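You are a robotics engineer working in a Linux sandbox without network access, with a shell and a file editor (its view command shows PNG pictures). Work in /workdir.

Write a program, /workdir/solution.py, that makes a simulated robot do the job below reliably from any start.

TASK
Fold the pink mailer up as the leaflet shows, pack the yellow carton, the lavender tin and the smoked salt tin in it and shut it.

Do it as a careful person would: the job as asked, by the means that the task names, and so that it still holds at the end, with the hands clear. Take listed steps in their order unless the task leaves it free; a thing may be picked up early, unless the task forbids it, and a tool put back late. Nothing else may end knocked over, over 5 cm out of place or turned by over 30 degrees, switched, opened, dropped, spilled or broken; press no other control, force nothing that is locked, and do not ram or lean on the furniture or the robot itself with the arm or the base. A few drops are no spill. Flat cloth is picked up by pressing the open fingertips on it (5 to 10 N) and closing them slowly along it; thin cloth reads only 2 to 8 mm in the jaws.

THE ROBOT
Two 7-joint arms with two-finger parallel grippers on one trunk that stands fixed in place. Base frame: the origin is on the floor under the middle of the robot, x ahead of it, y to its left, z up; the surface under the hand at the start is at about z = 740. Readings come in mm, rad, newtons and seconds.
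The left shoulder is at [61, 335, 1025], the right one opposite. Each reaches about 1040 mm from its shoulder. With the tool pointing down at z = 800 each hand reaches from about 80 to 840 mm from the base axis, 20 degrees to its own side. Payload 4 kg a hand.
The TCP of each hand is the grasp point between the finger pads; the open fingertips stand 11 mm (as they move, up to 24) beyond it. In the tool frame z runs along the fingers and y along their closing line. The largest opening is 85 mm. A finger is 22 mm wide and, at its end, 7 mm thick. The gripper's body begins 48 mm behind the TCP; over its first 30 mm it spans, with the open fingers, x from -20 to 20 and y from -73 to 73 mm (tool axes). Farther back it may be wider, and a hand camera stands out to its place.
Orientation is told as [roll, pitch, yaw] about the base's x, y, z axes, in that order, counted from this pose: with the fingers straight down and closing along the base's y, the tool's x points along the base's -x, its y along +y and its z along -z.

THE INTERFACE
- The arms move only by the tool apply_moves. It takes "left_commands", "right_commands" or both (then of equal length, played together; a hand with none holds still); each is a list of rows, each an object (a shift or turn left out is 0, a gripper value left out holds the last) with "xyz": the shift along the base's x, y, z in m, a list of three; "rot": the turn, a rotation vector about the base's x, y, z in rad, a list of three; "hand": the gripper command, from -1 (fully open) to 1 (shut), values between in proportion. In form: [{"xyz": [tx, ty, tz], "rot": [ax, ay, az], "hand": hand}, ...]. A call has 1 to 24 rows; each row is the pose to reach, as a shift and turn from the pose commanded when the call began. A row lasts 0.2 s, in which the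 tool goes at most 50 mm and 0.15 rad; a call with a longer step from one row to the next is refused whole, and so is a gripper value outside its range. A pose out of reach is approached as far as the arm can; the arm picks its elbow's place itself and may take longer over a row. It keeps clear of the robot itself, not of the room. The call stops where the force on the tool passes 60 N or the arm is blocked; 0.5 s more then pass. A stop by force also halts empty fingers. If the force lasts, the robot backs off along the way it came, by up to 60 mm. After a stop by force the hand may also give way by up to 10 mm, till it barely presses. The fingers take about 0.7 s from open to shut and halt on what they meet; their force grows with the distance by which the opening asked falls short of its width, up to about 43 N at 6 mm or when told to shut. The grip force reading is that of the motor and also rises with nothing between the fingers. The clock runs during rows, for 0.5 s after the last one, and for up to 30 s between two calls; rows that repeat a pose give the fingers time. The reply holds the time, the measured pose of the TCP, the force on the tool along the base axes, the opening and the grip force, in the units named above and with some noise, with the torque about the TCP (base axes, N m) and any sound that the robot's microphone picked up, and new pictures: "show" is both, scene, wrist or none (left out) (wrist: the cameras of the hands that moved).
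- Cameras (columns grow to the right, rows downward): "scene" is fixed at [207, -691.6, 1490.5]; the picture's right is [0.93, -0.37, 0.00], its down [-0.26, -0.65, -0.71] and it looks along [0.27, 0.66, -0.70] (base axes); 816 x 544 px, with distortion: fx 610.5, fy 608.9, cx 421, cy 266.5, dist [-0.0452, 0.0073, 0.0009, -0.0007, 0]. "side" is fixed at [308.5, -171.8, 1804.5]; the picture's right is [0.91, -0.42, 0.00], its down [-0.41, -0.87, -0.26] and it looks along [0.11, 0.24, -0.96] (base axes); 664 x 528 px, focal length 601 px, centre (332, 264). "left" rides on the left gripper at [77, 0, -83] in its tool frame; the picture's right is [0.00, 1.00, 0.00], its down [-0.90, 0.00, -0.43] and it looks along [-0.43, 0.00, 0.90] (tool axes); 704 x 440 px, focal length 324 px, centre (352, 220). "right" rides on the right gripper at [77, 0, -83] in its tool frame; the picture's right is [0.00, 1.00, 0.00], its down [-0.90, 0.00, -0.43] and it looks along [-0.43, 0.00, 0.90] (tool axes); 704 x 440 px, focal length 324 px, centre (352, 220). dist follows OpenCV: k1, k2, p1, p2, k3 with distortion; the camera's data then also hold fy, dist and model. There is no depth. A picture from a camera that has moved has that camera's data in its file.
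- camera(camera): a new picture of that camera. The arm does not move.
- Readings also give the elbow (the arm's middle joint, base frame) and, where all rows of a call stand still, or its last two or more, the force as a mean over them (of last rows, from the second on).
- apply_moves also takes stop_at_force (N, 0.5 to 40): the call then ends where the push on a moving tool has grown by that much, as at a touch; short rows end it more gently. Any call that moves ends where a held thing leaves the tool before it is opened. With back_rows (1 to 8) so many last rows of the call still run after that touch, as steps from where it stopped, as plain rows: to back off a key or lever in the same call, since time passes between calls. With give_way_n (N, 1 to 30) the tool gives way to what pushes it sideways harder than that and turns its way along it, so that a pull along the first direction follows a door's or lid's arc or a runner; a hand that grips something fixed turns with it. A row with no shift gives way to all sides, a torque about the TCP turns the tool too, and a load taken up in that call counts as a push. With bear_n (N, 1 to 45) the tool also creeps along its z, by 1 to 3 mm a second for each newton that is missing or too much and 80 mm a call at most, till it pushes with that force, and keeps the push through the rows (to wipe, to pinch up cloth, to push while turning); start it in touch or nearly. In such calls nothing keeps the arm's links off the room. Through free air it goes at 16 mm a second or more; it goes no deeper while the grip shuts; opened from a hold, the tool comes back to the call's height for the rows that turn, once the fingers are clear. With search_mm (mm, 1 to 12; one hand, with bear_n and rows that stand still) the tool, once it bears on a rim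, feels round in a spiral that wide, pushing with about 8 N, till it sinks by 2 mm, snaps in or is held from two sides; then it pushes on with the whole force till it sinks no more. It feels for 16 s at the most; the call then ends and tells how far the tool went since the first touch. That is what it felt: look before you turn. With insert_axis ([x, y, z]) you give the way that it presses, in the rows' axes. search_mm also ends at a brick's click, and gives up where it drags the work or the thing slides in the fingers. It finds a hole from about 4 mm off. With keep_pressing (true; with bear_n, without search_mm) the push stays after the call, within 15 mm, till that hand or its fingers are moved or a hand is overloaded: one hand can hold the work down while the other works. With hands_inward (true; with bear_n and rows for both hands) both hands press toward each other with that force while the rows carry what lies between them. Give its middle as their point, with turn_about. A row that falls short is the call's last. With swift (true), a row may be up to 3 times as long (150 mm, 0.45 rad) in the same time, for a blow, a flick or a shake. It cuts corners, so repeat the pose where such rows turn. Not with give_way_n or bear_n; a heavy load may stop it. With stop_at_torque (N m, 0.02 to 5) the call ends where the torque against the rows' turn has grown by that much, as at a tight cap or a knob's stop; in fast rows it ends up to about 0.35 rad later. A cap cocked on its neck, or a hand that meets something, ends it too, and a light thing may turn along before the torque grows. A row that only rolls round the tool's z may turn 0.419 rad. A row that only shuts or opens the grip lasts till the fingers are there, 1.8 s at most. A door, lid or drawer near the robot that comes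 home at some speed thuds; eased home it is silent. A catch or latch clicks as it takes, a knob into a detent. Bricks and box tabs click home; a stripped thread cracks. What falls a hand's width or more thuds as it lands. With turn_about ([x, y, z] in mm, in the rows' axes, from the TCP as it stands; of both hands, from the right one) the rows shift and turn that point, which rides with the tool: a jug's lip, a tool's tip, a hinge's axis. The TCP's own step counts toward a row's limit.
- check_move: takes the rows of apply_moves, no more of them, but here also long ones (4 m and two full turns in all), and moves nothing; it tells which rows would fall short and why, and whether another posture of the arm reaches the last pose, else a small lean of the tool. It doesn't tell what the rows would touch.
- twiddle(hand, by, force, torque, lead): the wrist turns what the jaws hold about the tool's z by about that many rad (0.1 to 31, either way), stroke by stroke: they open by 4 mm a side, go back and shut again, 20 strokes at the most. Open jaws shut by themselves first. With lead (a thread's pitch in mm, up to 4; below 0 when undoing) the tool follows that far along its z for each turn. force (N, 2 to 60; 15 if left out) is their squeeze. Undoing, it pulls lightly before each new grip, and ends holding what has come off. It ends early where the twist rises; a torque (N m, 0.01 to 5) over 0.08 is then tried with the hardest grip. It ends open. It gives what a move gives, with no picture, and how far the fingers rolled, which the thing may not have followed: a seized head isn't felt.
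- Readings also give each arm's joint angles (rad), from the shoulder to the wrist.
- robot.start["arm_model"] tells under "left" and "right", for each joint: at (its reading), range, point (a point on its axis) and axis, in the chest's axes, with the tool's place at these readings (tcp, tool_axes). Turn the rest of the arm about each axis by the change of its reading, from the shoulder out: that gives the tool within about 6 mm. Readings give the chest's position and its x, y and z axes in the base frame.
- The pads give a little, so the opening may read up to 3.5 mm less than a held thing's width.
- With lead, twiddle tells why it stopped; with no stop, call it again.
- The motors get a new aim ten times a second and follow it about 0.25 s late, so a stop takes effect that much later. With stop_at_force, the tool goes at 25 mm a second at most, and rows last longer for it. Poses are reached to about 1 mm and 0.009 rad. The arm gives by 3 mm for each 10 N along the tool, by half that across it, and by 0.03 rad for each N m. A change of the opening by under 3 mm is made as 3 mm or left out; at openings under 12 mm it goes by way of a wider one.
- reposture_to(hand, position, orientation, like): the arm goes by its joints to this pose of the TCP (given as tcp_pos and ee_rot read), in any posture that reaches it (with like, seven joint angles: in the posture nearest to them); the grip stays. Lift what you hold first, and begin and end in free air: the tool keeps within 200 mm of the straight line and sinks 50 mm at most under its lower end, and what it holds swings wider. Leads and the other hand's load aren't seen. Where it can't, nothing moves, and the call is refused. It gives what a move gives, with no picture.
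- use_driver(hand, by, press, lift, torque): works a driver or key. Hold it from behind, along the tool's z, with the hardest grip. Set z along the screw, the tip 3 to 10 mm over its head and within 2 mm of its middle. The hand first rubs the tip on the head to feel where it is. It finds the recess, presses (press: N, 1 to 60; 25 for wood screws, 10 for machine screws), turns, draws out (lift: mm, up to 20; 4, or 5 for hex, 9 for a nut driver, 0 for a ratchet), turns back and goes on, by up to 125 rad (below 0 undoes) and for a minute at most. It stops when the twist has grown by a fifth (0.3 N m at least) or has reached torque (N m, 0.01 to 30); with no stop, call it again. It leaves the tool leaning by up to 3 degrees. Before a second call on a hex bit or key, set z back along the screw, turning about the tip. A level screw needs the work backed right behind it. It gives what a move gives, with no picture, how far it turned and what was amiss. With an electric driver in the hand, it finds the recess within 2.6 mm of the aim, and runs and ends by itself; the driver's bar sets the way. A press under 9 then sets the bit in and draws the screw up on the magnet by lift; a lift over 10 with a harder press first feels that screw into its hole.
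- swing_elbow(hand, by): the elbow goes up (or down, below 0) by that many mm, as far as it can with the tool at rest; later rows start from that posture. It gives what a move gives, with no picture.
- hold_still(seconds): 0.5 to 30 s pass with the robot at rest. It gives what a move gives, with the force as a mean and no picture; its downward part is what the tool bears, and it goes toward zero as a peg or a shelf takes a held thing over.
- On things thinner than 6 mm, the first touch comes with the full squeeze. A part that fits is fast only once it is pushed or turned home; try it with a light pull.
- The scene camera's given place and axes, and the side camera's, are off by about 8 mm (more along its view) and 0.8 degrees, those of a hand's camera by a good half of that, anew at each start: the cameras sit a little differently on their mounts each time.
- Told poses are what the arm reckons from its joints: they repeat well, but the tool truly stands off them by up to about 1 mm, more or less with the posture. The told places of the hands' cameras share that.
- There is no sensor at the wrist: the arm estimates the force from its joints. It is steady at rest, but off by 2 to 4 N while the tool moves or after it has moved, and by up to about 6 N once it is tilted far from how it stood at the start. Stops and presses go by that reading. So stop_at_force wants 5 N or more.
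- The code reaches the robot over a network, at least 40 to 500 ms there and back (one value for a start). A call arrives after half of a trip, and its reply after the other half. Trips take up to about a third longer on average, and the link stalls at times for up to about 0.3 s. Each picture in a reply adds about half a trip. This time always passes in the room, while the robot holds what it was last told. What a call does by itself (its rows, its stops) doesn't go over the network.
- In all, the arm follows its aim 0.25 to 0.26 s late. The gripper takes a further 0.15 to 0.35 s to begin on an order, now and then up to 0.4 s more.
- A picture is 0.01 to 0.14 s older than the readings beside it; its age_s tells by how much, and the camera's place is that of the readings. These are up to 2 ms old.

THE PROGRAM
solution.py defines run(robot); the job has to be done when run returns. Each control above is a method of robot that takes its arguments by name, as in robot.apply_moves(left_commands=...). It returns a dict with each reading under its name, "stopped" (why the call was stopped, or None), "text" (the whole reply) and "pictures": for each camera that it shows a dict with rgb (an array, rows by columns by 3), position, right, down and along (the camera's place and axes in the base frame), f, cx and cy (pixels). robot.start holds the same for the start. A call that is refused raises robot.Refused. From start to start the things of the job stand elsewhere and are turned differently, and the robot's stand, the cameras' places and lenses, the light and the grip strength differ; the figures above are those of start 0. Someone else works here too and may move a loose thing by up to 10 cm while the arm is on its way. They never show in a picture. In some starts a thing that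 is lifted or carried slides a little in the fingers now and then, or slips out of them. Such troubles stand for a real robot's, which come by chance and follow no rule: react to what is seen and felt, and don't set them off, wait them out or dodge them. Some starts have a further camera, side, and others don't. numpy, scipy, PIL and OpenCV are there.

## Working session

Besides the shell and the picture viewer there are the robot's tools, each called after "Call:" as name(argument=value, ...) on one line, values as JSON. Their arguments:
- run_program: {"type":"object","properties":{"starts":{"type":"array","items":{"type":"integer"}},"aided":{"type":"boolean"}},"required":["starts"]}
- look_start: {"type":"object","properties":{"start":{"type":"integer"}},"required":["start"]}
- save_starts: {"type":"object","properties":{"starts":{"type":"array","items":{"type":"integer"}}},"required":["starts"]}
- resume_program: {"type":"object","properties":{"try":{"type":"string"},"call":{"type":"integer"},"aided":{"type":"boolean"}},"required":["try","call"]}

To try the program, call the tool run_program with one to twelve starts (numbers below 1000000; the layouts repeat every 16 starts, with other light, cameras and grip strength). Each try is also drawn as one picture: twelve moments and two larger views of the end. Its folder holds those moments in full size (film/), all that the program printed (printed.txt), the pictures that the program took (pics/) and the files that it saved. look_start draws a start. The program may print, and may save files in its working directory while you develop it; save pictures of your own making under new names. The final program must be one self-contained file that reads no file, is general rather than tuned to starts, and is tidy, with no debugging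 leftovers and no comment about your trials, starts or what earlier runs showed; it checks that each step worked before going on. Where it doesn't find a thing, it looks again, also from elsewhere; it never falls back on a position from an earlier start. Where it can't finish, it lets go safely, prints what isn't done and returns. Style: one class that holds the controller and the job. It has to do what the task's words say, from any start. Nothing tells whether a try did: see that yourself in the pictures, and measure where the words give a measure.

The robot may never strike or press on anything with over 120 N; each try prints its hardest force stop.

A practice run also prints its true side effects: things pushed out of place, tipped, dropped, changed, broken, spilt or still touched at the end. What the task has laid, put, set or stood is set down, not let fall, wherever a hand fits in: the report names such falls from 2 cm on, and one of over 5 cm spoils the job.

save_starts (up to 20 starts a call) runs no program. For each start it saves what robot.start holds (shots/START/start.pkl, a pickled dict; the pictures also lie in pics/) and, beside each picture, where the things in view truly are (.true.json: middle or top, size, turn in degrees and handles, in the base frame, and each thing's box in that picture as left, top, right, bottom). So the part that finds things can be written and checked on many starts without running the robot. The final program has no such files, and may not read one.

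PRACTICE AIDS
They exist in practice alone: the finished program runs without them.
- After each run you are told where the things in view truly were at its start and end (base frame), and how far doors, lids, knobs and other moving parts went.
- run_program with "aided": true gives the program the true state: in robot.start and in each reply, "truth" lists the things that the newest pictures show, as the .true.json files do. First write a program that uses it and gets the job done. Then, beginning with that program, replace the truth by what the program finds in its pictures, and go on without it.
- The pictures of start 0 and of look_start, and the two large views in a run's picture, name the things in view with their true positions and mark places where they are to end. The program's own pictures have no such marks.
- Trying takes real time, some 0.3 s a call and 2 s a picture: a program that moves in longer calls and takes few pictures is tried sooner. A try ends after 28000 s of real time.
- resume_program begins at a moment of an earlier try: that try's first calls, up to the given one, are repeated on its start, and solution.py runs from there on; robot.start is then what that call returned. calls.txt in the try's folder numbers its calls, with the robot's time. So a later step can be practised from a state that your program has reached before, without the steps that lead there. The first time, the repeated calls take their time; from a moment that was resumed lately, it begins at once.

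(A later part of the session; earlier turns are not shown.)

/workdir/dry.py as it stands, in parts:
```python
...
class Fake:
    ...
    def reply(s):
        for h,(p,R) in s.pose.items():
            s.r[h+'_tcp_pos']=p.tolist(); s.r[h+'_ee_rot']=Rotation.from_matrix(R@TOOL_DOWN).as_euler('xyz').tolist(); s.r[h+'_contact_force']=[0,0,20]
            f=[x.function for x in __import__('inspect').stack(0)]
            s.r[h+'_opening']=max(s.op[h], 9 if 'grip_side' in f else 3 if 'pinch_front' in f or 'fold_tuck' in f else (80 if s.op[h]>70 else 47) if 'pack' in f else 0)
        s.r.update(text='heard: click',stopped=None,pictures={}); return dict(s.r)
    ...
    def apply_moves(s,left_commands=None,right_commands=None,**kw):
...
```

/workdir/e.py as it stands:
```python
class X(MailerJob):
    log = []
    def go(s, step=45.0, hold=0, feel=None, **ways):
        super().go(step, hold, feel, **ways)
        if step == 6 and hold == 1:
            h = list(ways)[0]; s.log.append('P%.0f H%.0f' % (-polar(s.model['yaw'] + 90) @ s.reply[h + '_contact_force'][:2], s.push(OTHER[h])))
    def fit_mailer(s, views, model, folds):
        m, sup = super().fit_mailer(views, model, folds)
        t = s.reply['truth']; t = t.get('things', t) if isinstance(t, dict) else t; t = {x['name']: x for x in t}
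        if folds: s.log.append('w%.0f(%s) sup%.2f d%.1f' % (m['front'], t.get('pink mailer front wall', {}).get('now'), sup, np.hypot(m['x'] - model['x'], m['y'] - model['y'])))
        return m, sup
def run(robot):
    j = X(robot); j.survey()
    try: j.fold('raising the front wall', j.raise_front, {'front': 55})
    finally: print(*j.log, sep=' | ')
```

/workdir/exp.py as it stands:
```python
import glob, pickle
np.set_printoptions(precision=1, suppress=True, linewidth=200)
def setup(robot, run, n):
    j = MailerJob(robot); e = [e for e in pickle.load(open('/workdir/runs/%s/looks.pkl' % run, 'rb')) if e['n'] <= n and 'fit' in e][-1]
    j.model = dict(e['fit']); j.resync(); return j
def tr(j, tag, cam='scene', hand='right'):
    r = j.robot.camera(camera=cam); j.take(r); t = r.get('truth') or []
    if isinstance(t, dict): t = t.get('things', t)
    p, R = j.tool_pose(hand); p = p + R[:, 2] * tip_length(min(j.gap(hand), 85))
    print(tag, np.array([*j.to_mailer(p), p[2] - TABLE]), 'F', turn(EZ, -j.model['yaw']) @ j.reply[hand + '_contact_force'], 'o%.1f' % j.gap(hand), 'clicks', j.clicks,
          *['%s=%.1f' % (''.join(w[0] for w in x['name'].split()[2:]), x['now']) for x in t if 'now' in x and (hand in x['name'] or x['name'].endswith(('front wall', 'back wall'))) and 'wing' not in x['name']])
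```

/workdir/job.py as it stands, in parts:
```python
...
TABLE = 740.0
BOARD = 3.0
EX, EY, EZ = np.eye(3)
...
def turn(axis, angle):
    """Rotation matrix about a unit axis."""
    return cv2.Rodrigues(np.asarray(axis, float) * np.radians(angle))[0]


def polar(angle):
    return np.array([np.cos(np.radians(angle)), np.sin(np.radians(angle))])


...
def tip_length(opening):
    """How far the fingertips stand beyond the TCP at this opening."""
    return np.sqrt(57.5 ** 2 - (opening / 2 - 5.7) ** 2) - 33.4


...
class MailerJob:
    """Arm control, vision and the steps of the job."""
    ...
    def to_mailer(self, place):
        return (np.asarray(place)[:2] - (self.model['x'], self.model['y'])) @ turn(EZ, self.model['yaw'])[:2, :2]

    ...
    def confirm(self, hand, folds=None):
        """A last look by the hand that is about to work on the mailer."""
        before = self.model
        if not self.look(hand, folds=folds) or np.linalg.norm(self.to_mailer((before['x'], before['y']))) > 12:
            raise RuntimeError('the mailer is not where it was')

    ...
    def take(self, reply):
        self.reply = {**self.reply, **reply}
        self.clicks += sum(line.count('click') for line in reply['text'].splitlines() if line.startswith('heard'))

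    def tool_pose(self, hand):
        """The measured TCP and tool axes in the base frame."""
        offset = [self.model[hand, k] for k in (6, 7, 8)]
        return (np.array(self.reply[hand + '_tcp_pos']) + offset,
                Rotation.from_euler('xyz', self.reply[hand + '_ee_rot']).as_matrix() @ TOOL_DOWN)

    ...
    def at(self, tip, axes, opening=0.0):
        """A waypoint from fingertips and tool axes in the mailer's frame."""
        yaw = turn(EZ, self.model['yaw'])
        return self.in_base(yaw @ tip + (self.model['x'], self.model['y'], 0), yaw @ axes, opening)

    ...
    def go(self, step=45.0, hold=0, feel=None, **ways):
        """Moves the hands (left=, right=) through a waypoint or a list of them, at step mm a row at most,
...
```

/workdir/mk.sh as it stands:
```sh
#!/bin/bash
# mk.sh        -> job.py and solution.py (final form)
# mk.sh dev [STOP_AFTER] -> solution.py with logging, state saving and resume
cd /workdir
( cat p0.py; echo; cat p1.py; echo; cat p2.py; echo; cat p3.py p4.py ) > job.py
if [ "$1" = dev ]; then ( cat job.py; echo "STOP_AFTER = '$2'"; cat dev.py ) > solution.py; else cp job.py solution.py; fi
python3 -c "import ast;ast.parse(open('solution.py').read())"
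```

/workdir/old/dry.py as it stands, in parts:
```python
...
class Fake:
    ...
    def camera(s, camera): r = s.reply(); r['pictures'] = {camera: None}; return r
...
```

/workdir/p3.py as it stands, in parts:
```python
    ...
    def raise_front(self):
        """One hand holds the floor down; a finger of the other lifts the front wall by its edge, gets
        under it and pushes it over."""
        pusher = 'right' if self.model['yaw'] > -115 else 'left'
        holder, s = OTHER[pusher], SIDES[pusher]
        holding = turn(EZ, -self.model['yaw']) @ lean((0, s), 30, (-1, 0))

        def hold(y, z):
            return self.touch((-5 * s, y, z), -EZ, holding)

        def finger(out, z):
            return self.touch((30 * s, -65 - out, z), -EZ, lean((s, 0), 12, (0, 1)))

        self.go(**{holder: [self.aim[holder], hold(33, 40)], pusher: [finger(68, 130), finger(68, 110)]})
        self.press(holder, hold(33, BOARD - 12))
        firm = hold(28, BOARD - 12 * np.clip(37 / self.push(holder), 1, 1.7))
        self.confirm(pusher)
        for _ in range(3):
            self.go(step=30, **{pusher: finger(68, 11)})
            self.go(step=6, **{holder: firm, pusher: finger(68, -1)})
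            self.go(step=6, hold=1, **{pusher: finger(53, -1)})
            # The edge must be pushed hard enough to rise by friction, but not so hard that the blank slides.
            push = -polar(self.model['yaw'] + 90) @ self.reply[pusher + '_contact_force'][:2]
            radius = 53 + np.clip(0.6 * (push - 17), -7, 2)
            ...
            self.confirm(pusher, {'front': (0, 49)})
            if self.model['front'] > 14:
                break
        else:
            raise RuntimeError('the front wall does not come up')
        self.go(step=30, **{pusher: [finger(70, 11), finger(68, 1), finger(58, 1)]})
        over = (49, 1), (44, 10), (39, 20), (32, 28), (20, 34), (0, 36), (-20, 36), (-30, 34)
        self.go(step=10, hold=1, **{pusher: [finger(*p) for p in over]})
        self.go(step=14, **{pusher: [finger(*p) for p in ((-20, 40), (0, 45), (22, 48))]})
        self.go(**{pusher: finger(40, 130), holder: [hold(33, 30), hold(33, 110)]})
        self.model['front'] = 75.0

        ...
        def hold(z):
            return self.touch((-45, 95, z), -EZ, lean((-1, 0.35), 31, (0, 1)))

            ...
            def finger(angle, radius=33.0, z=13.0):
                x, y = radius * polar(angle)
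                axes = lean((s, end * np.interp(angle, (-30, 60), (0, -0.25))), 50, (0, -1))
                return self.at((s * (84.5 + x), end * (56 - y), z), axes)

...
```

```bash
cd /workdir && cp p3.py old/p3_twopass_look.py && python3 - <<'E'
s=open('p3.py').read()
a=s.index("        firm = hold(28")
b=s.index("        self.go(step=14, **{pusher: [finger(*p) for p in ((-20, 40)")
new='''        low = BOARD - 12 * np.clip(37 / self.push(holder), 1, 1.7)
        self.confirm(pusher)
        self.go(step=30, **{pusher: finger(68, 11)})
        self.go(step=6, **{holder: hold(28, low), pusher: finger(68, -1)})
        self.go(step=6, hold=1, **{pusher: finger(53, -1)})
        # The edge must be pushed hard enough to rise by friction, but not so hard that the blank slides.
        push = -polar(self.model['yaw'] + 90) @ self.reply[pusher + '_contact_force'][:2]
        depth = 8 + np.clip(0.6 * (15 - push), -2, 6)
        lift = [61 * polar(a) - (depth, 1) for a in (0, *range(0, 51, 5))]
        over = (16, 48), (5, 46), (-5, 41), (-20, 36), (-30, 34)
        self.go(step=10, hold=1, **{pusher: [finger(*p) for p in (*lift, *over)]})
'''
s=s[:a]+new+s[b:]
s=s.replace('''a finger of the other lifts the front wall by its edge, gets
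        under it and pushes it over."""''','''a finger of the other lifts the front wall by its edge and
        pushes it over."""''')
open('p3.py','w').write(s)
E
./mk.sh; cat job.py exp.py e.py > solution.py; sed -n 182,212p p3.py
```

```text
    def raise_front(self):
        """One hand holds the floor down; a finger of the other lifts the front wall by its edge and
        pushes it over."""
        pusher = 'right' if self.model['yaw'] > -115 else 'left'
        holder, s = OTHER[pusher], SIDES[pusher]
        holding = turn(EZ, -self.model['yaw']) @ lean((0, s), 30, (-1, 0))

        def hold(y, z):
            return self.touch((-5 * s, y, z), -EZ, holding)

        def finger(out, z):
            return self.touch((30 * s, -65 - out, z), -EZ, lean((s, 0), 12, (0, 1)))

        self.go(**{holder: [self.aim[holder], hold(33, 40)], pusher: [finger(68, 130), finger(68, 110)]})
        self.press(holder, hold(33, BOARD - 12))
        low = BOARD - 12 * np.clip(37 / self.push(holder), 1, 1.7)
        self.confirm(pusher)
        self.go(step=30, **{pusher: finger(68, 11)})
        self.go(step=6, **{holder: hold(28, low), pusher: finger(68, -1)})
        self.go(step=6, hold=1, **{pusher: finger(53, -1)})
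        # The edge must be pushed hard enough to rise by friction, but not so hard that the blank slides.
        push = -polar(self.model['yaw'] + 90) @ self.reply[pusher + '_contact_force'][:2]
        depth = 8 + np.clip(0.6 * (15 - push), -2, 6)
        lift = [61 * polar(a) - (depth, 1) for a in (0, *range(0, 51, 5))]
        over = (16, 48), (5, 46), (-5, 41), (-20, 36), (-30, 34)
        self.go(step=10, hold=1, **{pusher: [finger(*p) for p in (*lift, *over)]})
        self.go(step=14, **{pusher: [finger(*p) for p in ((-20, 40), (0, 45), (22, 48))]})
        self.go(**{pusher: finger(40, 130), holder: [hold(33, 30), hold(33, 110)]})
        self.model['front'] = 75.0

    def lid_edge(self, back):
```

Call:
run_program(starts=[137,129,122,123,134,119,130,124], aided=true)

```text
start 137: the program ran to its end; ended at 46 s after 23 calls; force stops 0; side effects: none; picture: runs/069_start137/film.png
truly, at the start (base frame, mm): pink mailer middle [312.0, 215.0, 741.0], turned -99.0 degrees; yellow carton middle [390.0, -310.0, 755.0], turned 2.0 degrees; pink mailer inside top [316.0, 214.0, 743.0], turned -99.0 degrees; lavender tin middle [384.0, -150.0, 756.0], turned 2.0 degrees; smoked salt tin middle [387.0, -230.0, 756.0], turned 2.0 degrees; orange prep tray middle [387.0, -232.0, 745.0], turned 2.0 degrees; pink mailer back wall middle [396.0, 202.0, 741.0], turned to -0.0 degrees (shut 90.0, open 0.0); pink mailer lid middle [477.0, 190.0, 741.0], turned to -0.0 degrees (shut 90.0, open 0.0); pink mailer right lid wing middle [463.0, 91.0, 741.0], turned to 0.0 degrees (shut 90.0, open 0.0); pink mailer right back ear middle [377.0, 95.0, 741.0], turned to 0.0 degrees (shut 90.0, open 0.0); napkin middle [576.0, -434.0, 757.0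], its own corners [[554.0, -435.0, 740.0], [509.0, -507.0, 741.0], [603.0, -436.0, 741.0], [611.0, -310.0, 743.0]], 23% lying open; pink mailer tuck flap middle [556.0, 178.0, 741.0], turned to -0.0 degrees (shut 90.0, open 0.0); pink mailer left lid wing middle [493.0, 288.0, 741.0], turned to 0.0 degrees (shut 90.0, open 0.0); pink mailer left back ear middle [410.0, 310.0, 741.0], turned to 0.0 degrees (shut 90.0, open 0.0); pink mailer right outer wall middle [294.0, 97.0, 741.0], turned to -0.0 degrees (shut 90.0, open 0.0); pink mailer right wall top middle [289.0, 64.0, 741.0], turned to 0.0 degrees (shut 90.0, open 0.0)
truly, at the end (base frame, mm): pink mailer middle [310.0, 215.0, 742.0], turned -99.0 degrees; yellow carton middle [390.0, -310.0, 755.0], turned 2.0 degrees; pink mailer inside top [314.0, 214.0, 743.0], turned -99.0 degrees; lavender tin middle [384.0, -150.0, 756.0], turned 2.0 degrees; smoked salt tin middle [387.0, -230.0, 756.0], turned 2.0 degrees; pink mailer left front ear middle [261.0, 332.0, 768.0], turned to 0.0 degrees (shut 90.0, open 0.0); pink mailer right front ear middle [228.0, 117.0, 768.0], turned to 0.0 degrees (shut 90.0, open 0.0); pink mailer right wall top middle [287.0, 64.0, 742.0], turned to -0.0 degrees (shut 90.0, open 0.0); pink mailer right inner wall middle [282.0, 31.0, 742.0], turned to -0.0 degrees (shut 90.0, open 0.0); pink mailer left wall top middle [333.0, 366.0, 742.0], turned to -0.0 degrees (shut 90.0, open 0.0); pink mailer right outer wall middle [292.0, 97.0, 742.0], turned to 0.0 degrees (shut 90.0, open 0.0); pink mailer left inner wall middle [338.0, 399.0, 742.0], turned to -0.0 degrees (shut 90.0, open 0.0); pink mailer left outer wall middle [328.0, 332.0, 742.0], turned to 0.0 degrees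 (shut 90.0, open 0.0); pink mailer right back ear middle [376.0, 95.0, 742.0], turned to 0.0 degrees (shut 90.0, open 0.0); pink mailer front wall middle [244.0, 225.0, 769.0], turned to 65.7 degrees (shut 90.0, open 0.0); pink mailer left back ear middle [408.0, 310.0, 742.0], turned to 0.0 degrees (shut 90.0, open 0.0)
truly, parts that move: pink mailer back wall turns from 90 (shut) to 0 (open) degrees: -0 at the start, -0 to -0 on the way, 0 at the end; pink mailer lid turns from 90 (shut) to 0 (open) degrees: -0 at the start, -0.1 to -0 on the way, -0.1 at the end; pink mailer right lid wing turns from 90 (shut) to 0 (open) degrees: 0 at the start, 0 to 0 on the way, 0 at the end; pink mailer right back ear turns from 90 (shut) to 0 (open) degrees: 0 at the start, 0 to 0 on the way, 0 at the end; pink mailer tuck flap turns from 90 (shut) to 0 (open) degrees: -0 at the start, -0 to -0 on the way, -0 at the end; pink mailer left lid wing turns from 90 (shut) to 0 (open) degrees: 0 at the start, 0 to 0 on the way, -0 at the end; pink mailer left back ear turns from 90 (shut) to 0 (open) degrees: 0 at the start, 0 to 0 on the way, 0 at the end; pink mailer right outer wall turns from 90 (shut) to 0 (open) degrees: -0 at the start, -0 to -0 on the way, 0 at the end
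P9 H37 | w65(65.7) sup0.90 d1.3

start 129: the program ran to its end; ended at 46 s after 23 calls; force stops 0; side effects: none; picture: runs/069_start129/film.png
truly, at the start (base frame, mm): pink mailer middle [446.0, 102.0, 741.0], turned -86.0 degrees; yellow carton middle [746.0, -187.0, 755.0], turned 111.0 degrees; pink mailer inside top [450.0, 102.0, 743.0], turned -86.0 degrees; lavender tin middle [596.0, -244.0, 756.0], turned 111.0 degrees; smoked salt tin middle [671.0, -215.0, 756.0], turned 111.0 degrees; pink mailer front wall middle [362.0, 95.0, 741.0], turned to 0.0 degrees (shut 90.0, open 0.0); pink mailer back wall middle [531.0, 108.0, 741.0], turned to -0.0 degrees (shut 90.0, open 0.0); pink mailer left outer wall middle [437.0, 220.0, 741.0], turned to -0.0 degrees (shut 90.0, open 0.0); pink mailer left front ear middle [355.0, 204.0, 741.0], turned to -0.0 degrees (shut 90.0, open 0.0); pink mailer left back ear middle [521.0, 216.0, 741.0], turned to 0.0 degrees (shut 90.0, open 0.0); pink mailer right outer wall middle [455.0, -17.0, 741.0], turned to -0.0 degrees (shut 90.0, open 0.0); pink mailer left wall top middle [435.0, 254.0, 741.0], turned to 0.0 degrees (shut 90.0, open 0.0); pink mailer right inner wall middle [460.0, -84.0, 741.0], turned to 0.0 degrees (shut 90.0, open 0.0); pink mailer right front ear middle [372.0, -13.0, 741.0], turned to -0.0 degrees (shut 90.0, open 0.0); pink mailer right back ear middle [537.0, 0.0, 741.0], turned to 0.0 degrees (shut 90.0, open 0.0); pink mailer right wall top middle [458.0, -51.0, 741.0], turned to 0.0 degrees (shut 90.0, open 0.0)
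truly, at the end (base frame, mm): pink mailer middle [446.0, 101.0, 742.0], turned -85.0 degrees; yellow carton middle [746.0, -187.0, 755.0], turned 111.0 degrees; pink mailer inside top [450.0, 101.0, 743.0], turned -85.0 degrees; lavender tin middle [596.0, -244.0, 756.0], turned 111.0 degrees; smoked salt tin middle [671.0, -215.0, 756.0], turned 111.0 degrees; pink mailer right front ear middle [389.0, -13.0, 768.0], turned to 0.0 degrees (shut 90.0, open 0.0); pink mailer left front ear middle [372.0, 204.0, 768.0], turned to 0.0 degrees (shut 90.0, open 0.0); pink mailer left wall top middle [433.0, 253.0, 742.0], turned to -0.0 degrees (shut 90.0, open 0.0); pink mailer left inner wall middle [431.0, 287.0, 742.0], turned to -0.0 degrees (shut 90.0, open 0.0); pink mailer right wall top middle [458.0, -51.0, 742.0], turned to -0.0 degrees (shut 90.0, open 0.0); pink mailer right inner wall middle [461.0, -84.0, 742.0], turned to -0.0 degrees (shut 90.0, open 0.0); pink mailer left outer wall middle [436.0, 220.0, 742.0], turned to 0.0 degrees (shut 90.0, open 0.0); pink mailer right outer wall middle [456.0, -18.0, 742.0], turned to 0.0 degrees (shut 90.0, open 0.0); pink mailer left back ear middle [520.0, 216.0, 742.0], turned to 0.0 degrees (shut 90.0, open 0.0); pink mailer right back ear middle [538.0, -1.0, 742.0], turned to 0.0 degrees (shut 90.0, open 0.0); pink mailer front wall middle [380.0, 96.0, 769.0], turned to 66.8 degrees (shut 90.0, open 0.0)
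truly, parts that move: pink mailer front wall turns from 90 (shut) to 0 (open) degrees: 0 at the start, 0 to 130.6 on the way, 66.8 at the end; pink mailer back wall turns from 90 (shut) to 0 (open) degrees: -0 at the start, -0 to -0 on the way, 0 at the end; pink mailer left outer wall turns from 90 (shut) to 0 (open) degrees: -0 at the start, -0 to -0 on the way, 0 at the end; pink mailer left front ear turns from 90 (shut) to 0 (open) degrees: -0 at the start, -0 to -0 on the way, 0 at the end; pink mailer left back ear turns from 90 (shut) to 0 (open) degrees: 0 at the start, 0 to 0 on the way, 0 at the end; pink mailer right outer wall turns from 90 (shut) to 0 (open) degrees: -0 at the start, -0 to -0 on the way, 0 at the end; pink mailer left wall top turns from 90 (shut) to 0 (open) degrees: 0 at the start, 0 to 0 on the way, -0 at the end; pink mailer right inner wall turns from 90 (shut) to 0 (open) degrees: 0 at the start, 0 to 0 on the way, -0 at the end
P14 H33 | w66(66.8) sup0.87 d0.5

start 122: the program ran to its end; ended at 73 s after 37 calls; force stops 0; side effects: none; picture: runs/069_start122/film.png
truly, at the start (base frame, mm): pink mailer middle [455.0, 150.0, 741.0], turned -110.0 degrees; yellow carton middle [416.0, -212.0, 755.0], turned -107.0 degrees; pink mailer inside top [459.0, 149.0, 743.0], turned -110.0 degrees; lavender tin middle [569.0, -259.0, 756.0], turned -107.0 degrees; smoked salt tin middle [493.0, -235.0, 756.0], turned -107.0 degrees; pink mailer back wall middle [534.0, 121.0, 741.0], turned to -0.0 degrees (shut 90.0, open 0.0); pink mailer left back ear middle [570.0, 223.0, 741.0], turned to 0.0 degrees (shut 90.0, open 0.0); orange prep tray middle [491.0, -235.0, 745.0], turned -107.0 degrees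; pink mailer left outer wall middle [496.0, 262.0, 741.0], turned to -0.0 degrees (shut 90.0, open 0.0); pink mailer left wall top middle [508.0, 294.0, 741.0], turned to 0.0 degrees (shut 90.0, open 0.0); pink mailer lid middle [612.0, 92.0, 741.0], turned to -0.0 degrees (shut 90.0, open 0.0); pink mailer left lid wing middle [647.0, 185.0, 741.0], turned to 0.0 degrees (shut 90.0, open 0.0); pink mailer front wall middle [376.0, 179.0, 741.0], turned to 0.0 degrees (shut 90.0, open 0.0); pink mailer left front ear middle [415.0, 281.0, 741.0], turned to -0.0 degrees (shut 90.0, open 0.0); pink mailer left inner wall middle [519.0, 325.0, 741.0], turned to 0.0 degrees (shut 90.0, open 0.0); pink mailer right back ear middle [495.0, 19.0, 741.0], turned to 0.0 degrees (shut 90.0, open 0.0)
truly, at the end (base frame, mm): pink mailer middle [453.0, 150.0, 742.0], turned -110.0 degrees; yellow carton middle [416.0, -212.0, 755.0], turned -107.0 degrees; pink mailer inside top [457.0, 149.0, 743.0], turned -110.0 degrees; lavender tin middle [569.0, -259.0, 756.0], turned -107.0 degrees; smoked salt tin middle [493.0, -235.0, 756.0], turned -107.0 degrees; pink mailer left front ear middle [428.0, 274.0, 768.0], turned to 0.0 degrees (shut 90.0, open 0.0); pink mailer right wall top middle [402.0, 6.0, 742.0], turned to -0.0 degrees (shut 90.0, open 0.0); pink mailer right inner wall middle [391.0, -26.0, 742.0], turned to -0.0 degrees (shut 90.0, open 0.0); pink mailer right outer wall middle [413.0, 38.0, 742.0], turned to 0.1 degrees (shut 90.0, open 0.0); pink mailer right back ear middle [495.0, 20.0, 742.0], turned to 0.0 degrees (shut 90.0, open 0.0); pink mailer left wall top middle [504.0, 294.0, 742.0], turned to -0.0 degrees (shut 90.0, open 0.0); pink mailer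 right front ear middle [355.0, 69.0, 768.0], turned to 0.0 degrees (shut 90.0, open 0.0); pink mailer left outer wall middle [493.0, 262.0, 742.0], turned to 0.0 degrees (shut 90.0, open 0.0); pink mailer left inner wall middle [515.0, 325.0, 742.0], turned to -0.0 degrees (shut 90.0, open 0.0); pink mailer front wall middle [391.0, 172.0, 769.0], turned to 66.9 degrees (shut 90.0, open 0.0); pink mailer right lid wing middle [578.0, 0.0, 742.0], turned to 0.0 degrees (shut 90.0, open 0.0)
truly, parts that move: pink mailer back wall turns from 90 (shut) to 0 (open) degrees: -0 at the start, -0 to -0 on the way, 0 at the end; pink mailer left back ear turns from 90 (shut) to 0 (open) degrees: 0 at the start, 0 to 0 on the way, 0 at the end; pink mailer left outer wall turns from 90 (shut) to 0 (open) degrees: -0 at the start, -0 to -0 on the way, 0 at the end; pink mailer left wall top turns from 90 (shut) to 0 (open) degrees: 0 at the start, 0 to 0 on the way, -0 at the end; pink mailer lid turns from 90 (shut) to 0 (open) degrees: -0 at the start, -0 to -0 on the way, -0 at the end; pink mailer left lid wing turns from 90 (shut) to 0 (open) degrees: 0 at the start, 0 to 0 on the way, -0 at the end; pink mailer front wall turns from 90 (shut) to 0 (open) degrees: 0 at the start, 0 to 132.1 on the way, 66.9 at the end; pink mailer left front ear turns from 90 (shut) to 0 (open) degrees: -0 at the start, -0 to -0 on the way, 0 at the end
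P12 H32 | w4(4.0) sup0.84 d1.3 | P11 H34 | w66(66.9) sup0.89 d1.3

start 123: the program ran to its end; ended at 62 s after 35 calls; force stops 0; side effects: none; picture: runs/069_start123/film.png
truly, at the start (base frame, mm): pink mailer middle [399.0, 277.0, 741.0], turned -89.0 degrees; yellow carton middle [667.0, -112.0, 755.0], turned 92.0 degrees; pink mailer inside top [403.0, 277.0, 743.0], turned -89.0 degrees; lavender tin middle [507.0, -118.0, 756.0], turned 92.0 degrees; smoked salt tin middle [587.0, -115.0, 756.0], turned 92.0 degrees; orange prep tray middle [589.0, -115.0, 745.0], turned 92.0 degrees; pink mailer back wall middle [484.0, 277.0, 741.0], turned to -0.0 degrees (shut 90.0, open 0.0); napkin middle [626.0, -384.0, 757.0], its own corners [[604.0, -385.0, 740.0], [559.0, -457.0, 741.0], [653.0, -386.0, 741.0], [661.0, -260.0, 743.0]], 23% lying open; pink mailer lid middle [566.0, 278.0, 741.0], turned to -0.0 degrees (shut 90.0, open 0.0); pink mailer left back ear middle [481.0, 386.0, 741.0], turned to 0.0 degrees (shut 90.0, open 0.0); pink mailer right back ear middle [483.0, 169.0, 741.0], turned to 0.0 degrees (shut 90.0, open 0.0); pink mailer left outer wall middle [398.0, 396.0, 741.0], turned to -0.0 degrees (shut 90.0, open 0.0); pink mailer right outer wall middle [400.0, 158.0, 741.0], turned to -0.0 degrees (shut 90.0, open 0.0); pink mailer left lid wing middle [566.0, 377.0, 741.0], turned to 0.0 degrees (shut 90.0, open 0.0); pink mailer right lid wing middle [568.0, 179.0, 741.0], turned to 0.0 degrees (shut 90.0, open 0.0); pink mailer front wall middle [315.0, 276.0, 741.0], turned to 0.0 degrees (shut 90.0, open 0.0)
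truly, at the end (base frame, mm): pink mailer middle [396.0, 276.0, 742.0], turned -89.0 degrees; yellow carton middle [667.0, -112.0, 755.0], turned 92.0 degrees; pink mailer inside top [400.0, 276.0, 743.0], turned -89.0 degrees; lavender tin middle [507.0, -118.0, 756.0], turned 92.0 degrees; smoked salt tin middle [587.0, -115.0, 756.0], turned 92.0 degrees; pink mailer right front ear middle [332.0, 166.0, 768.0], turned to 0.0 degrees (shut 90.0, open 0.0); pink mailer left front ear middle [329.0, 384.0, 768.0], turned to 0.0 degrees (shut 90.0, open 0.0); pink mailer right wall top middle [398.0, 123.0, 742.0], turned to -0.0 degrees (shut 90.0, open 0.0); pink mailer left wall top middle [394.0, 429.0, 742.0], turned to -0.0 degrees (shut 90.0, open 0.0); pink mailer right inner wall middle [399.0, 90.0, 742.0], turned to -0.0 degrees (shut 90.0, open 0.0); pink mailer left inner wall middle [394.0, 462.0, 742.0], turned to -0.0 degrees (shut 90.0, open 0.0); pink mailer left outer wall middle [394.0, 395.0, 742.0], turned to 0.0 degrees (shut 90.0, open 0.0); pink mailer right outer wall middle [398.0, 157.0, 742.0], turned to 0.0 degrees (shut 90.0, open 0.0); pink mailer left back ear middle [478.0, 386.0, 742.0], turned to 0.0 degrees (shut 90.0, open 0.0); pink mailer right back ear middle [481.0, 168.0, 742.0], turned to 0.0 degrees (shut 90.0, open 0.0); pink mailer front wall middle [330.0, 275.0, 769.0], turned to 65.4 degrees (shut 90.0, open 0.0)
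truly, parts that move: pink mailer back wall turns from 90 (shut) to 0 (open) degrees: -0 at the start, -0 to -0 on the way, 0 at the end; pink mailer lid turns from 90 (shut) to 0 (open) degrees: -0 at the start, -0 to -0 on the way, 0 at the end; pink mailer left back ear turns from 90 (shut) to 0 (open) degrees: 0 at the start, 0 to 0 on the way, 0 at the end; pink mailer right back ear turns from 90 (shut) to 0 (open) degrees: 0 at the start, 0 to 0 on the way, 0 at the end; pink mailer left outer wall turns from 90 (shut) to 0 (open) degrees: -0 at the start, -0 to -0 on the way, 0 at the end; pink mailer right outer wall turns from 90 (shut) to 0 (open) degrees: -0 at the start, -0 to -0 on the way, 0 at the end; pink mailer left lid wing turns from 90 (shut) to 0 (open) degrees: 0 at the start, 0 to 0 on the way, 0 at the end; pink mailer right lid wing turns from 90 (shut) to 0 (open) degrees: 0 at the start, 0 to 0 on the way, 0 at the end
P6 H35 | w29(7.8) sup0.87 d0.9 | w10(7.8) sup0.71 d0.5 | P6 H35 | w65(65.4) sup0.87 d1.2

start 134: the program ran to its end; ended at 56 s after 23 calls; force stops 0; side effects: none; picture: runs/069_start134/film.png
truly, at the start (base frame, mm): pink mailer middle [464.0, 230.0, 741.0], turned -73.0 degrees; yellow carton middle [673.0, 49.0, 755.0], turned -174.0 degrees; pink mailer inside top [468.0, 231.0, 743.0], turned -73.0 degrees; lavender tin middle [690.0, -110.0, 756.0], turned -174.0 degrees; smoked salt tin middle [682.0, -30.0, 756.0], turned -174.0 degrees; orange prep tray middle [681.0, -28.0, 745.0], turned -174.0 degrees; pink mailer right inner wall middle [518.0, 51.0, 741.0], turned to 0.0 degrees (shut 90.0, open 0.0); pink mailer left outer wall middle [429.0, 344.0, 741.0], turned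 to -0.0 degrees (shut 90.0, open 0.0); pink mailer left wall top middle [420.0, 376.0, 741.0], turned to 0.0 degrees (shut 90.0, open 0.0); pink mailer left inner wall middle [410.0, 408.0, 741.0], turned to 0.0 degrees (shut 90.0, open 0.0); pink mailer left front ear middle [353.0, 310.0, 741.0], turned to -0.0 degrees (shut 90.0, open 0.0); pink mailer left back ear middle [512.0, 358.0, 741.0], turned to 0.0 degrees (shut 90.0, open 0.0); pink mailer right wall top middle [508.0, 83.0, 741.0], turned to 0.0 degrees (shut 90.0, open 0.0); napkin middle [726.0, -334.0, 757.0], its own corners [[704.0, -335.0, 740.0], [659.0, -407.0, 741.0], [753.0, -336.0, 741.0], [761.0, -210.0, 743.0]], 23% lying open; pink mailer front wall middle [383.0, 205.0, 741.0], turned to 0.0 degrees (shut 90.0, open 0.0); pink mailer back wall middle [545.0, 254.0, 741.0], turned to -0.0 degrees (shut 90.0, open 0.0)
truly, at the end (base frame, mm): pink mailer middle [463.0, 229.0, 742.0], turned -73.0 degrees; yellow carton middle [673.0, 49.0, 755.0], turned -174.0 degrees; pink mailer inside top [467.0, 230.0, 743.0], turned -73.0 degrees; lavender tin middle [690.0, -110.0, 756.0], turned -174.0 degrees; smoked salt tin middle [682.0, -30.0, 756.0], turned -174.0 degrees; pink mailer right front ear middle [433.0, 106.0, 768.0], turned to 0.0 degrees (shut 90.0, open 0.0); pink mailer left wall top middle [419.0, 375.0, 742.0], turned to -0.0 degrees (shut 90.0, open 0.0); pink mailer left inner wall middle [409.0, 407.0, 742.0], turned to -0.0 degrees (shut 90.0, open 0.0); pink mailer left outer wall middle [429.0, 343.0, 742.0], turned to 0.0 degrees (shut 90.0, open 0.0); pink mailer left front ear middle [369.0, 314.0, 768.0], turned to 0.0 degrees (shut 90.0, open 0.0); pink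 mailer right wall top middle [508.0, 83.0, 742.0], turned to -0.0 degrees (shut 90.0, open 0.0); pink mailer right outer wall middle [498.0, 115.0, 742.0], turned to 0.0 degrees (shut 90.0, open 0.0); pink mailer left back ear middle [511.0, 357.0, 742.0], turned to 0.0 degrees (shut 90.0, open 0.0); pink mailer right inner wall middle [518.0, 51.0, 742.0], turned to -0.0 degrees (shut 90.0, open 0.0); pink mailer front wall middle [401.0, 210.0, 769.0], turned to 67.6 degrees (shut 90.0, open 0.0); pink mailer left lid wing middle [595.0, 373.0, 742.0], turned to 0.0 degrees (shut 90.0, open 0.0)
truly, parts that move: pink mailer right inner wall turns from 90 (shut) to 0 (open) degrees: 0 at the start, 0 to 0 on the way, -0 at the end; pink mailer left outer wall turns from 90 (shut) to 0 (open) degrees: -0 at the start, -0 to -0 on the way, 0 at the end; pink mailer left wall top turns from 90 (shut) to 0 (open) degrees: 0 at the start, 0 to 0 on the way, -0 at the end; pink mailer left inner wall turns from 90 (shut) to 0 (open) degrees: 0 at the start, 0 to 0 on the way, -0 at the end; pink mailer left front ear turns from 90 (shut) to 0 (open) degrees: -0 at the start, -0 to -0 on the way, 0 at the end; pink mailer left back ear turns from 90 (shut) to 0 (open) degrees: 0 at the start, 0 to 0 on the way, 0 at the end; pink mailer right wall top turns from 90 (shut) to 0 (open) degrees: 0 at the start, 0 to 0 on the way, -0 at the end; pink mailer front wall turns from 90 (shut) to 0 (open) degrees: 0 at the start, 0 to 130.6 on the way, 67.6 at the end
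P10 H35 | w67(67.6) sup0.88 d0.1

start 119: the program ran to its end; ended at 65 s after 36 calls; force stops 1, the hardest at 60 N; side effects: none; picture: runs/069_start119/film.png
truly, at the start (base frame, mm): pink mailer middle [497.0, 164.0, 741.0], turned -91.0 degrees; yellow carton middle [622.0, -260.0, 755.0], turned -68.0 degrees; pink mailer inside top [501.0, 163.0, 743.0], turned -91.0 degrees; lavender tin middle [771.0, -200.0, 756.0], turned -68.0 degrees; smoked salt tin middle [697.0, -230.0, 756.0], turned -68.0 degrees; pink mailer left outer wall middle [500.0, 282.0, 741.0], turned to -0.0 degrees (shut 90.0, open 0.0); pink mailer left wall top middle [500.0, 316.0, 741.0], turned to 0.0 degrees (shut 90.0, open 0.0); pink mailer left front ear middle [416.0, 274.0, 741.0], turned to -0.0 degrees (shut 90.0, open 0.0); pink mailer left back ear middle [583.0, 270.0, 741.0], turned to 0.0 degrees (shut 90.0, open 0.0); pink mailer front wall middle [413.0, 165.0, 741.0], turned to 0.0 degrees (shut 90.0, open 0.0); pink mailer back wall middle [582.0, 162.0, 741.0], turned to -0.0 degrees (shut 90.0, open 0.0); pink mailer left inner wall middle [501.0, 350.0, 741.0], turned to 0.0 degrees (shut 90.0, open 0.0); pink mailer left lid wing middle [667.0, 259.0, 741.0], turned to 0.0 degrees (shut 90.0, open 0.0); pink mailer right outer wall middle [495.0, 45.0, 741.0], turned to -0.0 degrees (shut 90.0, open 0.0); pink mailer lid middle [665.0, 160.0, 741.0], turned to -0.0 degrees (shut 90.0, open 0.0); pink mailer right front ear middle [412.0, 57.0, 741.0], turned to -0.0 degrees (shut 90.0, open 0.0)
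truly, at the end (base frame, mm): pink mailer middle [500.0, 164.0, 742.0], turned -90.0 degrees; yellow carton middle [622.0, -260.0, 755.0], turned -68.0 degrees; pink mailer inside top [504.0, 164.0, 743.0], turned -90.0 degrees; lavender tin middle [771.0, -200.0, 756.0], turned -68.0 degrees; smoked salt tin middle [697.0, -230.0, 756.0], turned -68.0 degrees; pink mailer right front ear middle [434.0, 56.0, 768.0], turned to 0.1 degrees (shut 90.0, open 0.0); pink mailer left front ear middle [434.0, 273.0, 768.0], turned to -0.1 degrees (shut 90.0, open 0.0); pink mailer left wall top middle [500.0, 317.0, 742.0], turned to -0.0 degrees (shut 90.0, open 0.0); pink mailer right wall top middle [499.0, 11.0, 742.0], turned to -0.0 degrees (shut 90.0, open 0.0); pink mailer left inner wall middle [500.0, 350.0, 742.0], turned to -0.0 degrees (shut 90.0, open 0.0); pink mailer right inner wall middle [499.0, -22.0, 742.0], turned to -0.0 degrees (shut 90.0, open 0.0); pink mailer right outer wall middle [499.0, 45.0, 742.0], turned to 0.0 degrees (shut 90.0, open 0.0); pink mailer left outer wall middle [500.0, 283.0, 742.0], turned to 0.2 degrees (shut 90.0, open 0.0); pink mailer right back ear middle [583.0, 55.0, 742.0], turned to 0.2 degrees (shut 90.0, open 0.0); pink mailer left back ear middle [583.0, 273.0, 742.0], turned to 0.0 degrees (shut 90.0, open 0.0); pink mailer front wall middle [434.0, 164.0, 769.0], turned to 66.1 degrees (shut 90.0, open 0.0)
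truly, parts that move: pink mailer left outer wall turns from 90 (shut) to 0 (open) degrees: -0 at the start, -0 to 0.6 on the way, 0.2 at the end; pink mailer left wall top turns from 90 (shut) to 0 (open) degrees: 0 at the start, 0 to 0 on the way, -0 at the end; pink mailer left front ear turns from 90 (shut) to 0 (open) degrees: -0 at the start, -0.1 to -0 on the way, -0.1 at the end; pink mailer left back ear turns from 90 (shut) to 0 (open) degrees: 0 at the start, 0 to 0 on the way, 0 at the end; pink mailer front wall turns from 90 (shut) to 0 (open) degrees: 0 at the start, 0 to 131.4 on the way, 66.1 at the end; pink mailer back wall turns from 90 (shut) to 0 (open) degrees: -0 at the start, -0 to 0.1 on the way, 0 at the end; pink mailer left inner wall turns from 90 (shut) to 0 (open) degrees: 0 at the start, 0 to 0 on the way, -0 at the end; pink mailer left lid wing turns from 90 (shut) to 0 (open) degrees: 0 at the start, 0 to 0 on the way, 0 at the end
raising the front wall: stopped in row 4 (left hand): the force on the tool passed its limit at 60 N (the readings are from after the stop); the commanded pose is now the measured one
P10 H33 | w37(1.2) sup0.85 d2.1 | w2(1.2) sup0.84 d1.0 | P11 H34 | w66(66.1) sup0.88 d1.1

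start 130: the program ran to its end; ended at 58 s after 23 calls; force stops 0; side effects: none; picture: runs/069_start130/film.png
truly, at the start (base frame, mm): pink mailer middle [371.0, 316.0, 741.0], turned -135.0 degrees; yellow carton middle [416.0, -217.0, 755.0], turned 20.0 degrees; pink mailer inside top [373.0, 313.0, 743.0], turned -135.0 degrees; lavender tin middle [362.0, -67.0, 756.0], turned 20.0 degrees; smoked salt tin middle [389.0, -142.0, 756.0], turned 20.0 degrees; orange prep tray middle [389.0, -144.0, 745.0], turned 20.0 degrees; pink mailer left wall top middle [479.0, 424.0, 741.0], turned to 0.0 degrees (shut 90.0, open 0.0); pink mailer left outer wall middle [455.0, 400.0, 741.0], turned to -0.0 degrees (shut 90.0, open 0.0); pink mailer left inner wall middle [502.0, 448.0, 741.0], turned to 0.0 degrees (shut 90.0, open 0.0); pink mailer left back ear middle [506.0, 334.0, 741.0], turned to 0.0 degrees (shut 90.0, open 0.0); mailer leaflet middle [717.0, 320.0, 873.0], turned -80.0 degrees; pink mailer left front ear middle [389.0, 452.0, 741.0], turned to -0.0 degrees (shut 90.0, open 0.0); pink mailer left lid wing middle [559.0, 268.0, 741.0], turned to 0.0 degrees (shut 90.0, open 0.0); pink mailer back wall middle [430.0, 256.0, 741.0], turned to -0.0 degrees (shut 90.0, open 0.0); pink mailer front wall middle [311.0, 376.0, 741.0], turned to 0.0 degrees (shut 90.0, open 0.0); pink mailer lid middle [489.0, 198.0, 741.0], turned to -0.0 degrees (shut 90.0, open 0.0)
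truly, at the end (base frame, mm): pink mailer middle [371.0, 321.0, 742.0], turned -135.0 degrees; yellow carton middle [416.0, -217.0, 755.0], turned 20.0 degrees; pink mailer inside top [373.0, 319.0, 743.0], turned -135.0 degrees; lavender tin middle [362.0, -67.0, 756.0], turned 20.0 degrees; smoked salt tin middle [389.0, -142.0, 756.0], turned 20.0 degrees; pink mailer left front ear middle [402.0, 444.0, 769.0], turned to -0.1 degrees (shut 90.0, open 0.0); pink mailer right back ear middle [353.0, 186.0, 742.0], turned to 0.0 degrees (shut 90.0, open 0.0); pink mailer right lid wing middle [419.0, 132.0, 742.0], turned to 0.0 degrees (shut 90.0, open 0.0); pink mailer front wall middle [325.0, 367.0, 770.0], turned to 68.6 degrees (shut 90.0, open 0.0); pink mailer right outer wall middle [287.0, 237.0, 742.0], turned to 0.0 degrees (shut 90.0, open 0.0); pink mailer right wall top middle [263.0, 213.0, 742.0], turned to -0.0 degrees (shut 90.0, open 0.0); pink mailer right inner wall middle [239.0, 190.0, 742.0], turned to -0.0 degrees (shut 90.0, open 0.0); pink mailer left outer wall middle [455.0, 406.0, 742.0], turned to 0.0 degrees (shut 90.0, open 0.0); pink mailer back wall middle [431.0, 262.0, 741.0], turned to 0.0 degrees (shut 90.0, open 0.0); pink mailer left wall top middle [479.0, 430.0, 742.0], turned to -0.0 degrees (shut 90.0, open 0.0); pink mailer lid middle [489.0, 203.0, 742.0], turned to -0.0 degrees (shut 90.0, open 0.0)
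truly, parts that move: pink mailer left wall top turns from 90 (shut) to 0 (open) degrees: 0 at the start, 0 to 0 on the way, -0 at the end; pink mailer left outer wall turns from 90 (shut) to 0 (open) degrees: -0 at the start, -0 to 0.1 on the way, 0 at the end; pink mailer left inner wall turns from 90 (shut) to 0 (open) degrees: 0 at the start, 0 to 0 on the way, 0 at the end; pink mailer left back ear turns from 90 (shut) to 0 (open) degrees: 0 at the start, 0 to 0 on the way, 0 at the end; pink mailer left front ear turns from 90 (shut) to 0 (open) degrees: -0 at the start, -0.1 to -0 on the way, -0.1 at the end; pink mailer left lid wing turns from 90 (shut) to 0 (open) degrees: 0 at the start, 0 to 0 on the way, 0 at the end; pink mailer back wall turns from 90 (shut) to 0 (open) degrees: -0 at the start, -0 to -0 on the way, 0 at the end; pink mailer front wall turns from 90 (shut) to 0 (open) degrees: 0 at the start, 0 to 134.2 on the way, 68.6 at the end
P21 H27 | w68(68.6) sup0.86 d3.1

start 124: the program ran to its end; ended at 45 s after 23 calls; force stops 0; side effects: none; picture: runs/069_start124/film.png
truly, at the start (base frame, mm): pink mailer middle [383.0, 133.0, 741.0], turned -62.0 degrees; yellow carton middle [497.0, -393.0, 755.0], turned 28.0 degrees; pink mailer inside top [386.0, 135.0, 743.0], turned -62.0 degrees; lavender tin middle [421.0, -253.0, 756.0], turned 28.0 degrees; smoked salt tin middle [459.0, -323.0, 756.0], turned 28.0 degrees; pink mailer back wall middle [457.0, 173.0, 741.0], turned to -0.0 degrees (shut 90.0, open 0.0); pink mailer right back ear middle [508.0, 77.0, 741.0], turned to 0.0 degrees (shut 90.0, open 0.0); pink mailer right outer wall middle [439.0, 28.0, 741.0], turned to -0.0 degrees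 (shut 90.0, open 0.0); orange prep tray middle [460.0, -325.0, 745.0], turned 28.0 degrees; pink mailer right wall top middle [455.0, -2.0, 741.0], turned to 0.0 degrees (shut 90.0, open 0.0); pink mailer lid middle [530.0, 212.0, 741.0], turned to -0.0 degrees (shut 90.0, open 0.0); pink mailer right lid wing middle [578.0, 125.0, 741.0], turned to 0.0 degrees (shut 90.0, open 0.0); pink mailer front wall middle [309.0, 93.0, 741.0], turned to 0.0 degrees (shut 90.0, open 0.0); pink mailer right front ear middle [361.0, -2.0, 741.0], turned to -0.0 degrees (shut 90.0, open 0.0); pink mailer right inner wall middle [471.0, -31.0, 741.0], turned to 0.0 degrees (shut 90.0, open 0.0); pink mailer left back ear middle [404.0, 268.0, 741.0], turned to 0.0 degrees (shut 90.0, open 0.0)
truly, at the end (base frame, mm): pink mailer middle [382.0, 132.0, 742.0], turned -61.0 degrees; yellow carton middle [497.0, -393.0, 755.0], turned 28.0 degrees; pink mailer inside top [385.0, 134.0, 743.0], turned -61.0 degrees; lavender tin middle [421.0, -253.0, 756.0], turned 28.0 degrees; smoked salt tin middle [459.0, -323.0, 756.0], turned 28.0 degrees; pink mailer right front ear middle [376.0, 5.0, 768.0], turned to 0.0 degrees (shut 90.0, open 0.0); pink mailer left back ear middle [403.0, 267.0, 742.0], turned to 0.0 degrees (shut 90.0, open 0.0); pink mailer left wall top middle [309.0, 266.0, 742.0], turned to -0.0 degrees (shut 90.0, open 0.0); pink mailer left outer wall middle [325.0, 237.0, 742.0], turned to 0.1 degrees (shut 90.0, open 0.0); pink mailer left inner wall middle [293.0, 296.0, 742.0], turned to -0.0 degrees (shut 90.0, open 0.0); pink mailer right outer wall middle [439.0, 27.0, 742.0], turned to 0.1 degrees (shut 90.0, open 0.0); pink mailer right wall top middle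 [455.0, -2.0, 742.0], turned to -0.0 degrees (shut 90.0, open 0.0); pink mailer front wall middle [324.0, 101.0, 769.0], turned to 67.5 degrees (shut 90.0, open 0.0); pink mailer left front ear middle [273.0, 196.0, 768.0], turned to 0.0 degrees (shut 90.0, open 0.0); pink mailer right inner wall middle [471.0, -32.0, 742.0], turned to -0.0 degrees (shut 90.0, open 0.0); pink mailer left lid wing middle [482.0, 299.0, 742.0], turned to -0.0 degrees (shut 90.0, open 0.0)
truly, parts that move: pink mailer back wall turns from 90 (shut) to 0 (open) degrees: -0 at the start, -0 to -0 on the way, 0 at the end; pink mailer right back ear turns from 90 (shut) to 0 (open) degrees: 0 at the start, 0 to 0 on the way, 0 at the end; pink mailer right outer wall turns from 90 (shut) to 0 (open) degrees: -0 at the start, -0 to 0.1 on the way, 0.1 at the end; pink mailer right wall top turns from 90 (shut) to 0 (open) degrees: 0 at the start, 0 to 0 on the way, -0 at the end; pink mailer lid turns from 90 (shut) to 0 (open) degrees: -0 at the start, -0 to -0 on the way, -0 at the end; pink mailer right lid wing turns from 90 (shut) to 0 (open) degrees: 0 at the start, 0 to 0 on the way, 0 at the end; pink mailer front wall turns from 90 (shut) to 0 (open) degrees: 0 at the start, 0 to 132.6 on the way, 67.5 at the end; pink mailer right front ear turns from 90 (shut) to 0 (open) degrees: -0 at the start, -0 to -0 on the way, 0 at the end
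P13 H35 | w67(67.5) sup0.87 d1.8
```

```bash
cd /workdir && sed -n 12,22p runs/069_start119/calls.txt; cat > e.py <<'E'
def run(robot):
    j = MailerJob(robot)
    def T():
        r = robot.camera(camera='right'); j.take(r); t = r['truth']; t = t.get('things', t) if isinstance(t, dict) else t
        return {x['name']: x for x in t}
    t = T(); m = t['pink mailer']; j.model.update(x=m['centre'][0], y=m['centre'][1], yaw=m['yaw'])
    Y = turn(EZ, m['yaw'])
    def F(h): return np.round(Y.T @ j.reply[h + '_contact_force']).astype(int).tolist()
    def tip(h):
        p, R = j.tool_pose(h); p = p + R[:, 2] * tip_length(0); return np.array([*j.to_mailer(p), p[2] - TABLE])
    def show(tag):
        a = (tag, 'R', tip('right'), F('right'), 'L', tip('left'), F('left'), np.array(j.reply['left_torque']))
        t = T(); m = t.get('pink mailer'); w = t.get('pink mailer front wall')
        print(*a, 'wall', w and w['now'], 'blank', m and (j.to_mailer(m['centre']), m['centre'][2], m['yaw']))
    show('start'); at = np.array([53., -1])
    for a in (0, 2.5, 5, 7.5, 10, 12.5, 15, 17.5, 20, 25, 30, 35):
        p = 61 * polar(a) - (11, 1); d = Y @ [0, at[0] - p[0], p[1] - at[1]]; at = p
        r = robot.apply_moves(right_commands=[dict(xyz=(d / 1000).tolist())]); j.take(r)
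        show(a)
        if r['stopped']: print(r['stopped']); break
E
cat job.py exp.py e.py > solution.py
```

```text
12 21.6 s apply_moves
13 23.4 s apply_moves
14 23.5 s camera
15 25.0 s apply_moves
16 25.9 s apply_moves
17 27.3 s apply_moves
18 28.7 s apply_moves
19 32.1 s apply_moves
20 35.5 s apply_moves
21 39.0 s apply_moves
22 40.4 s apply_moves
```

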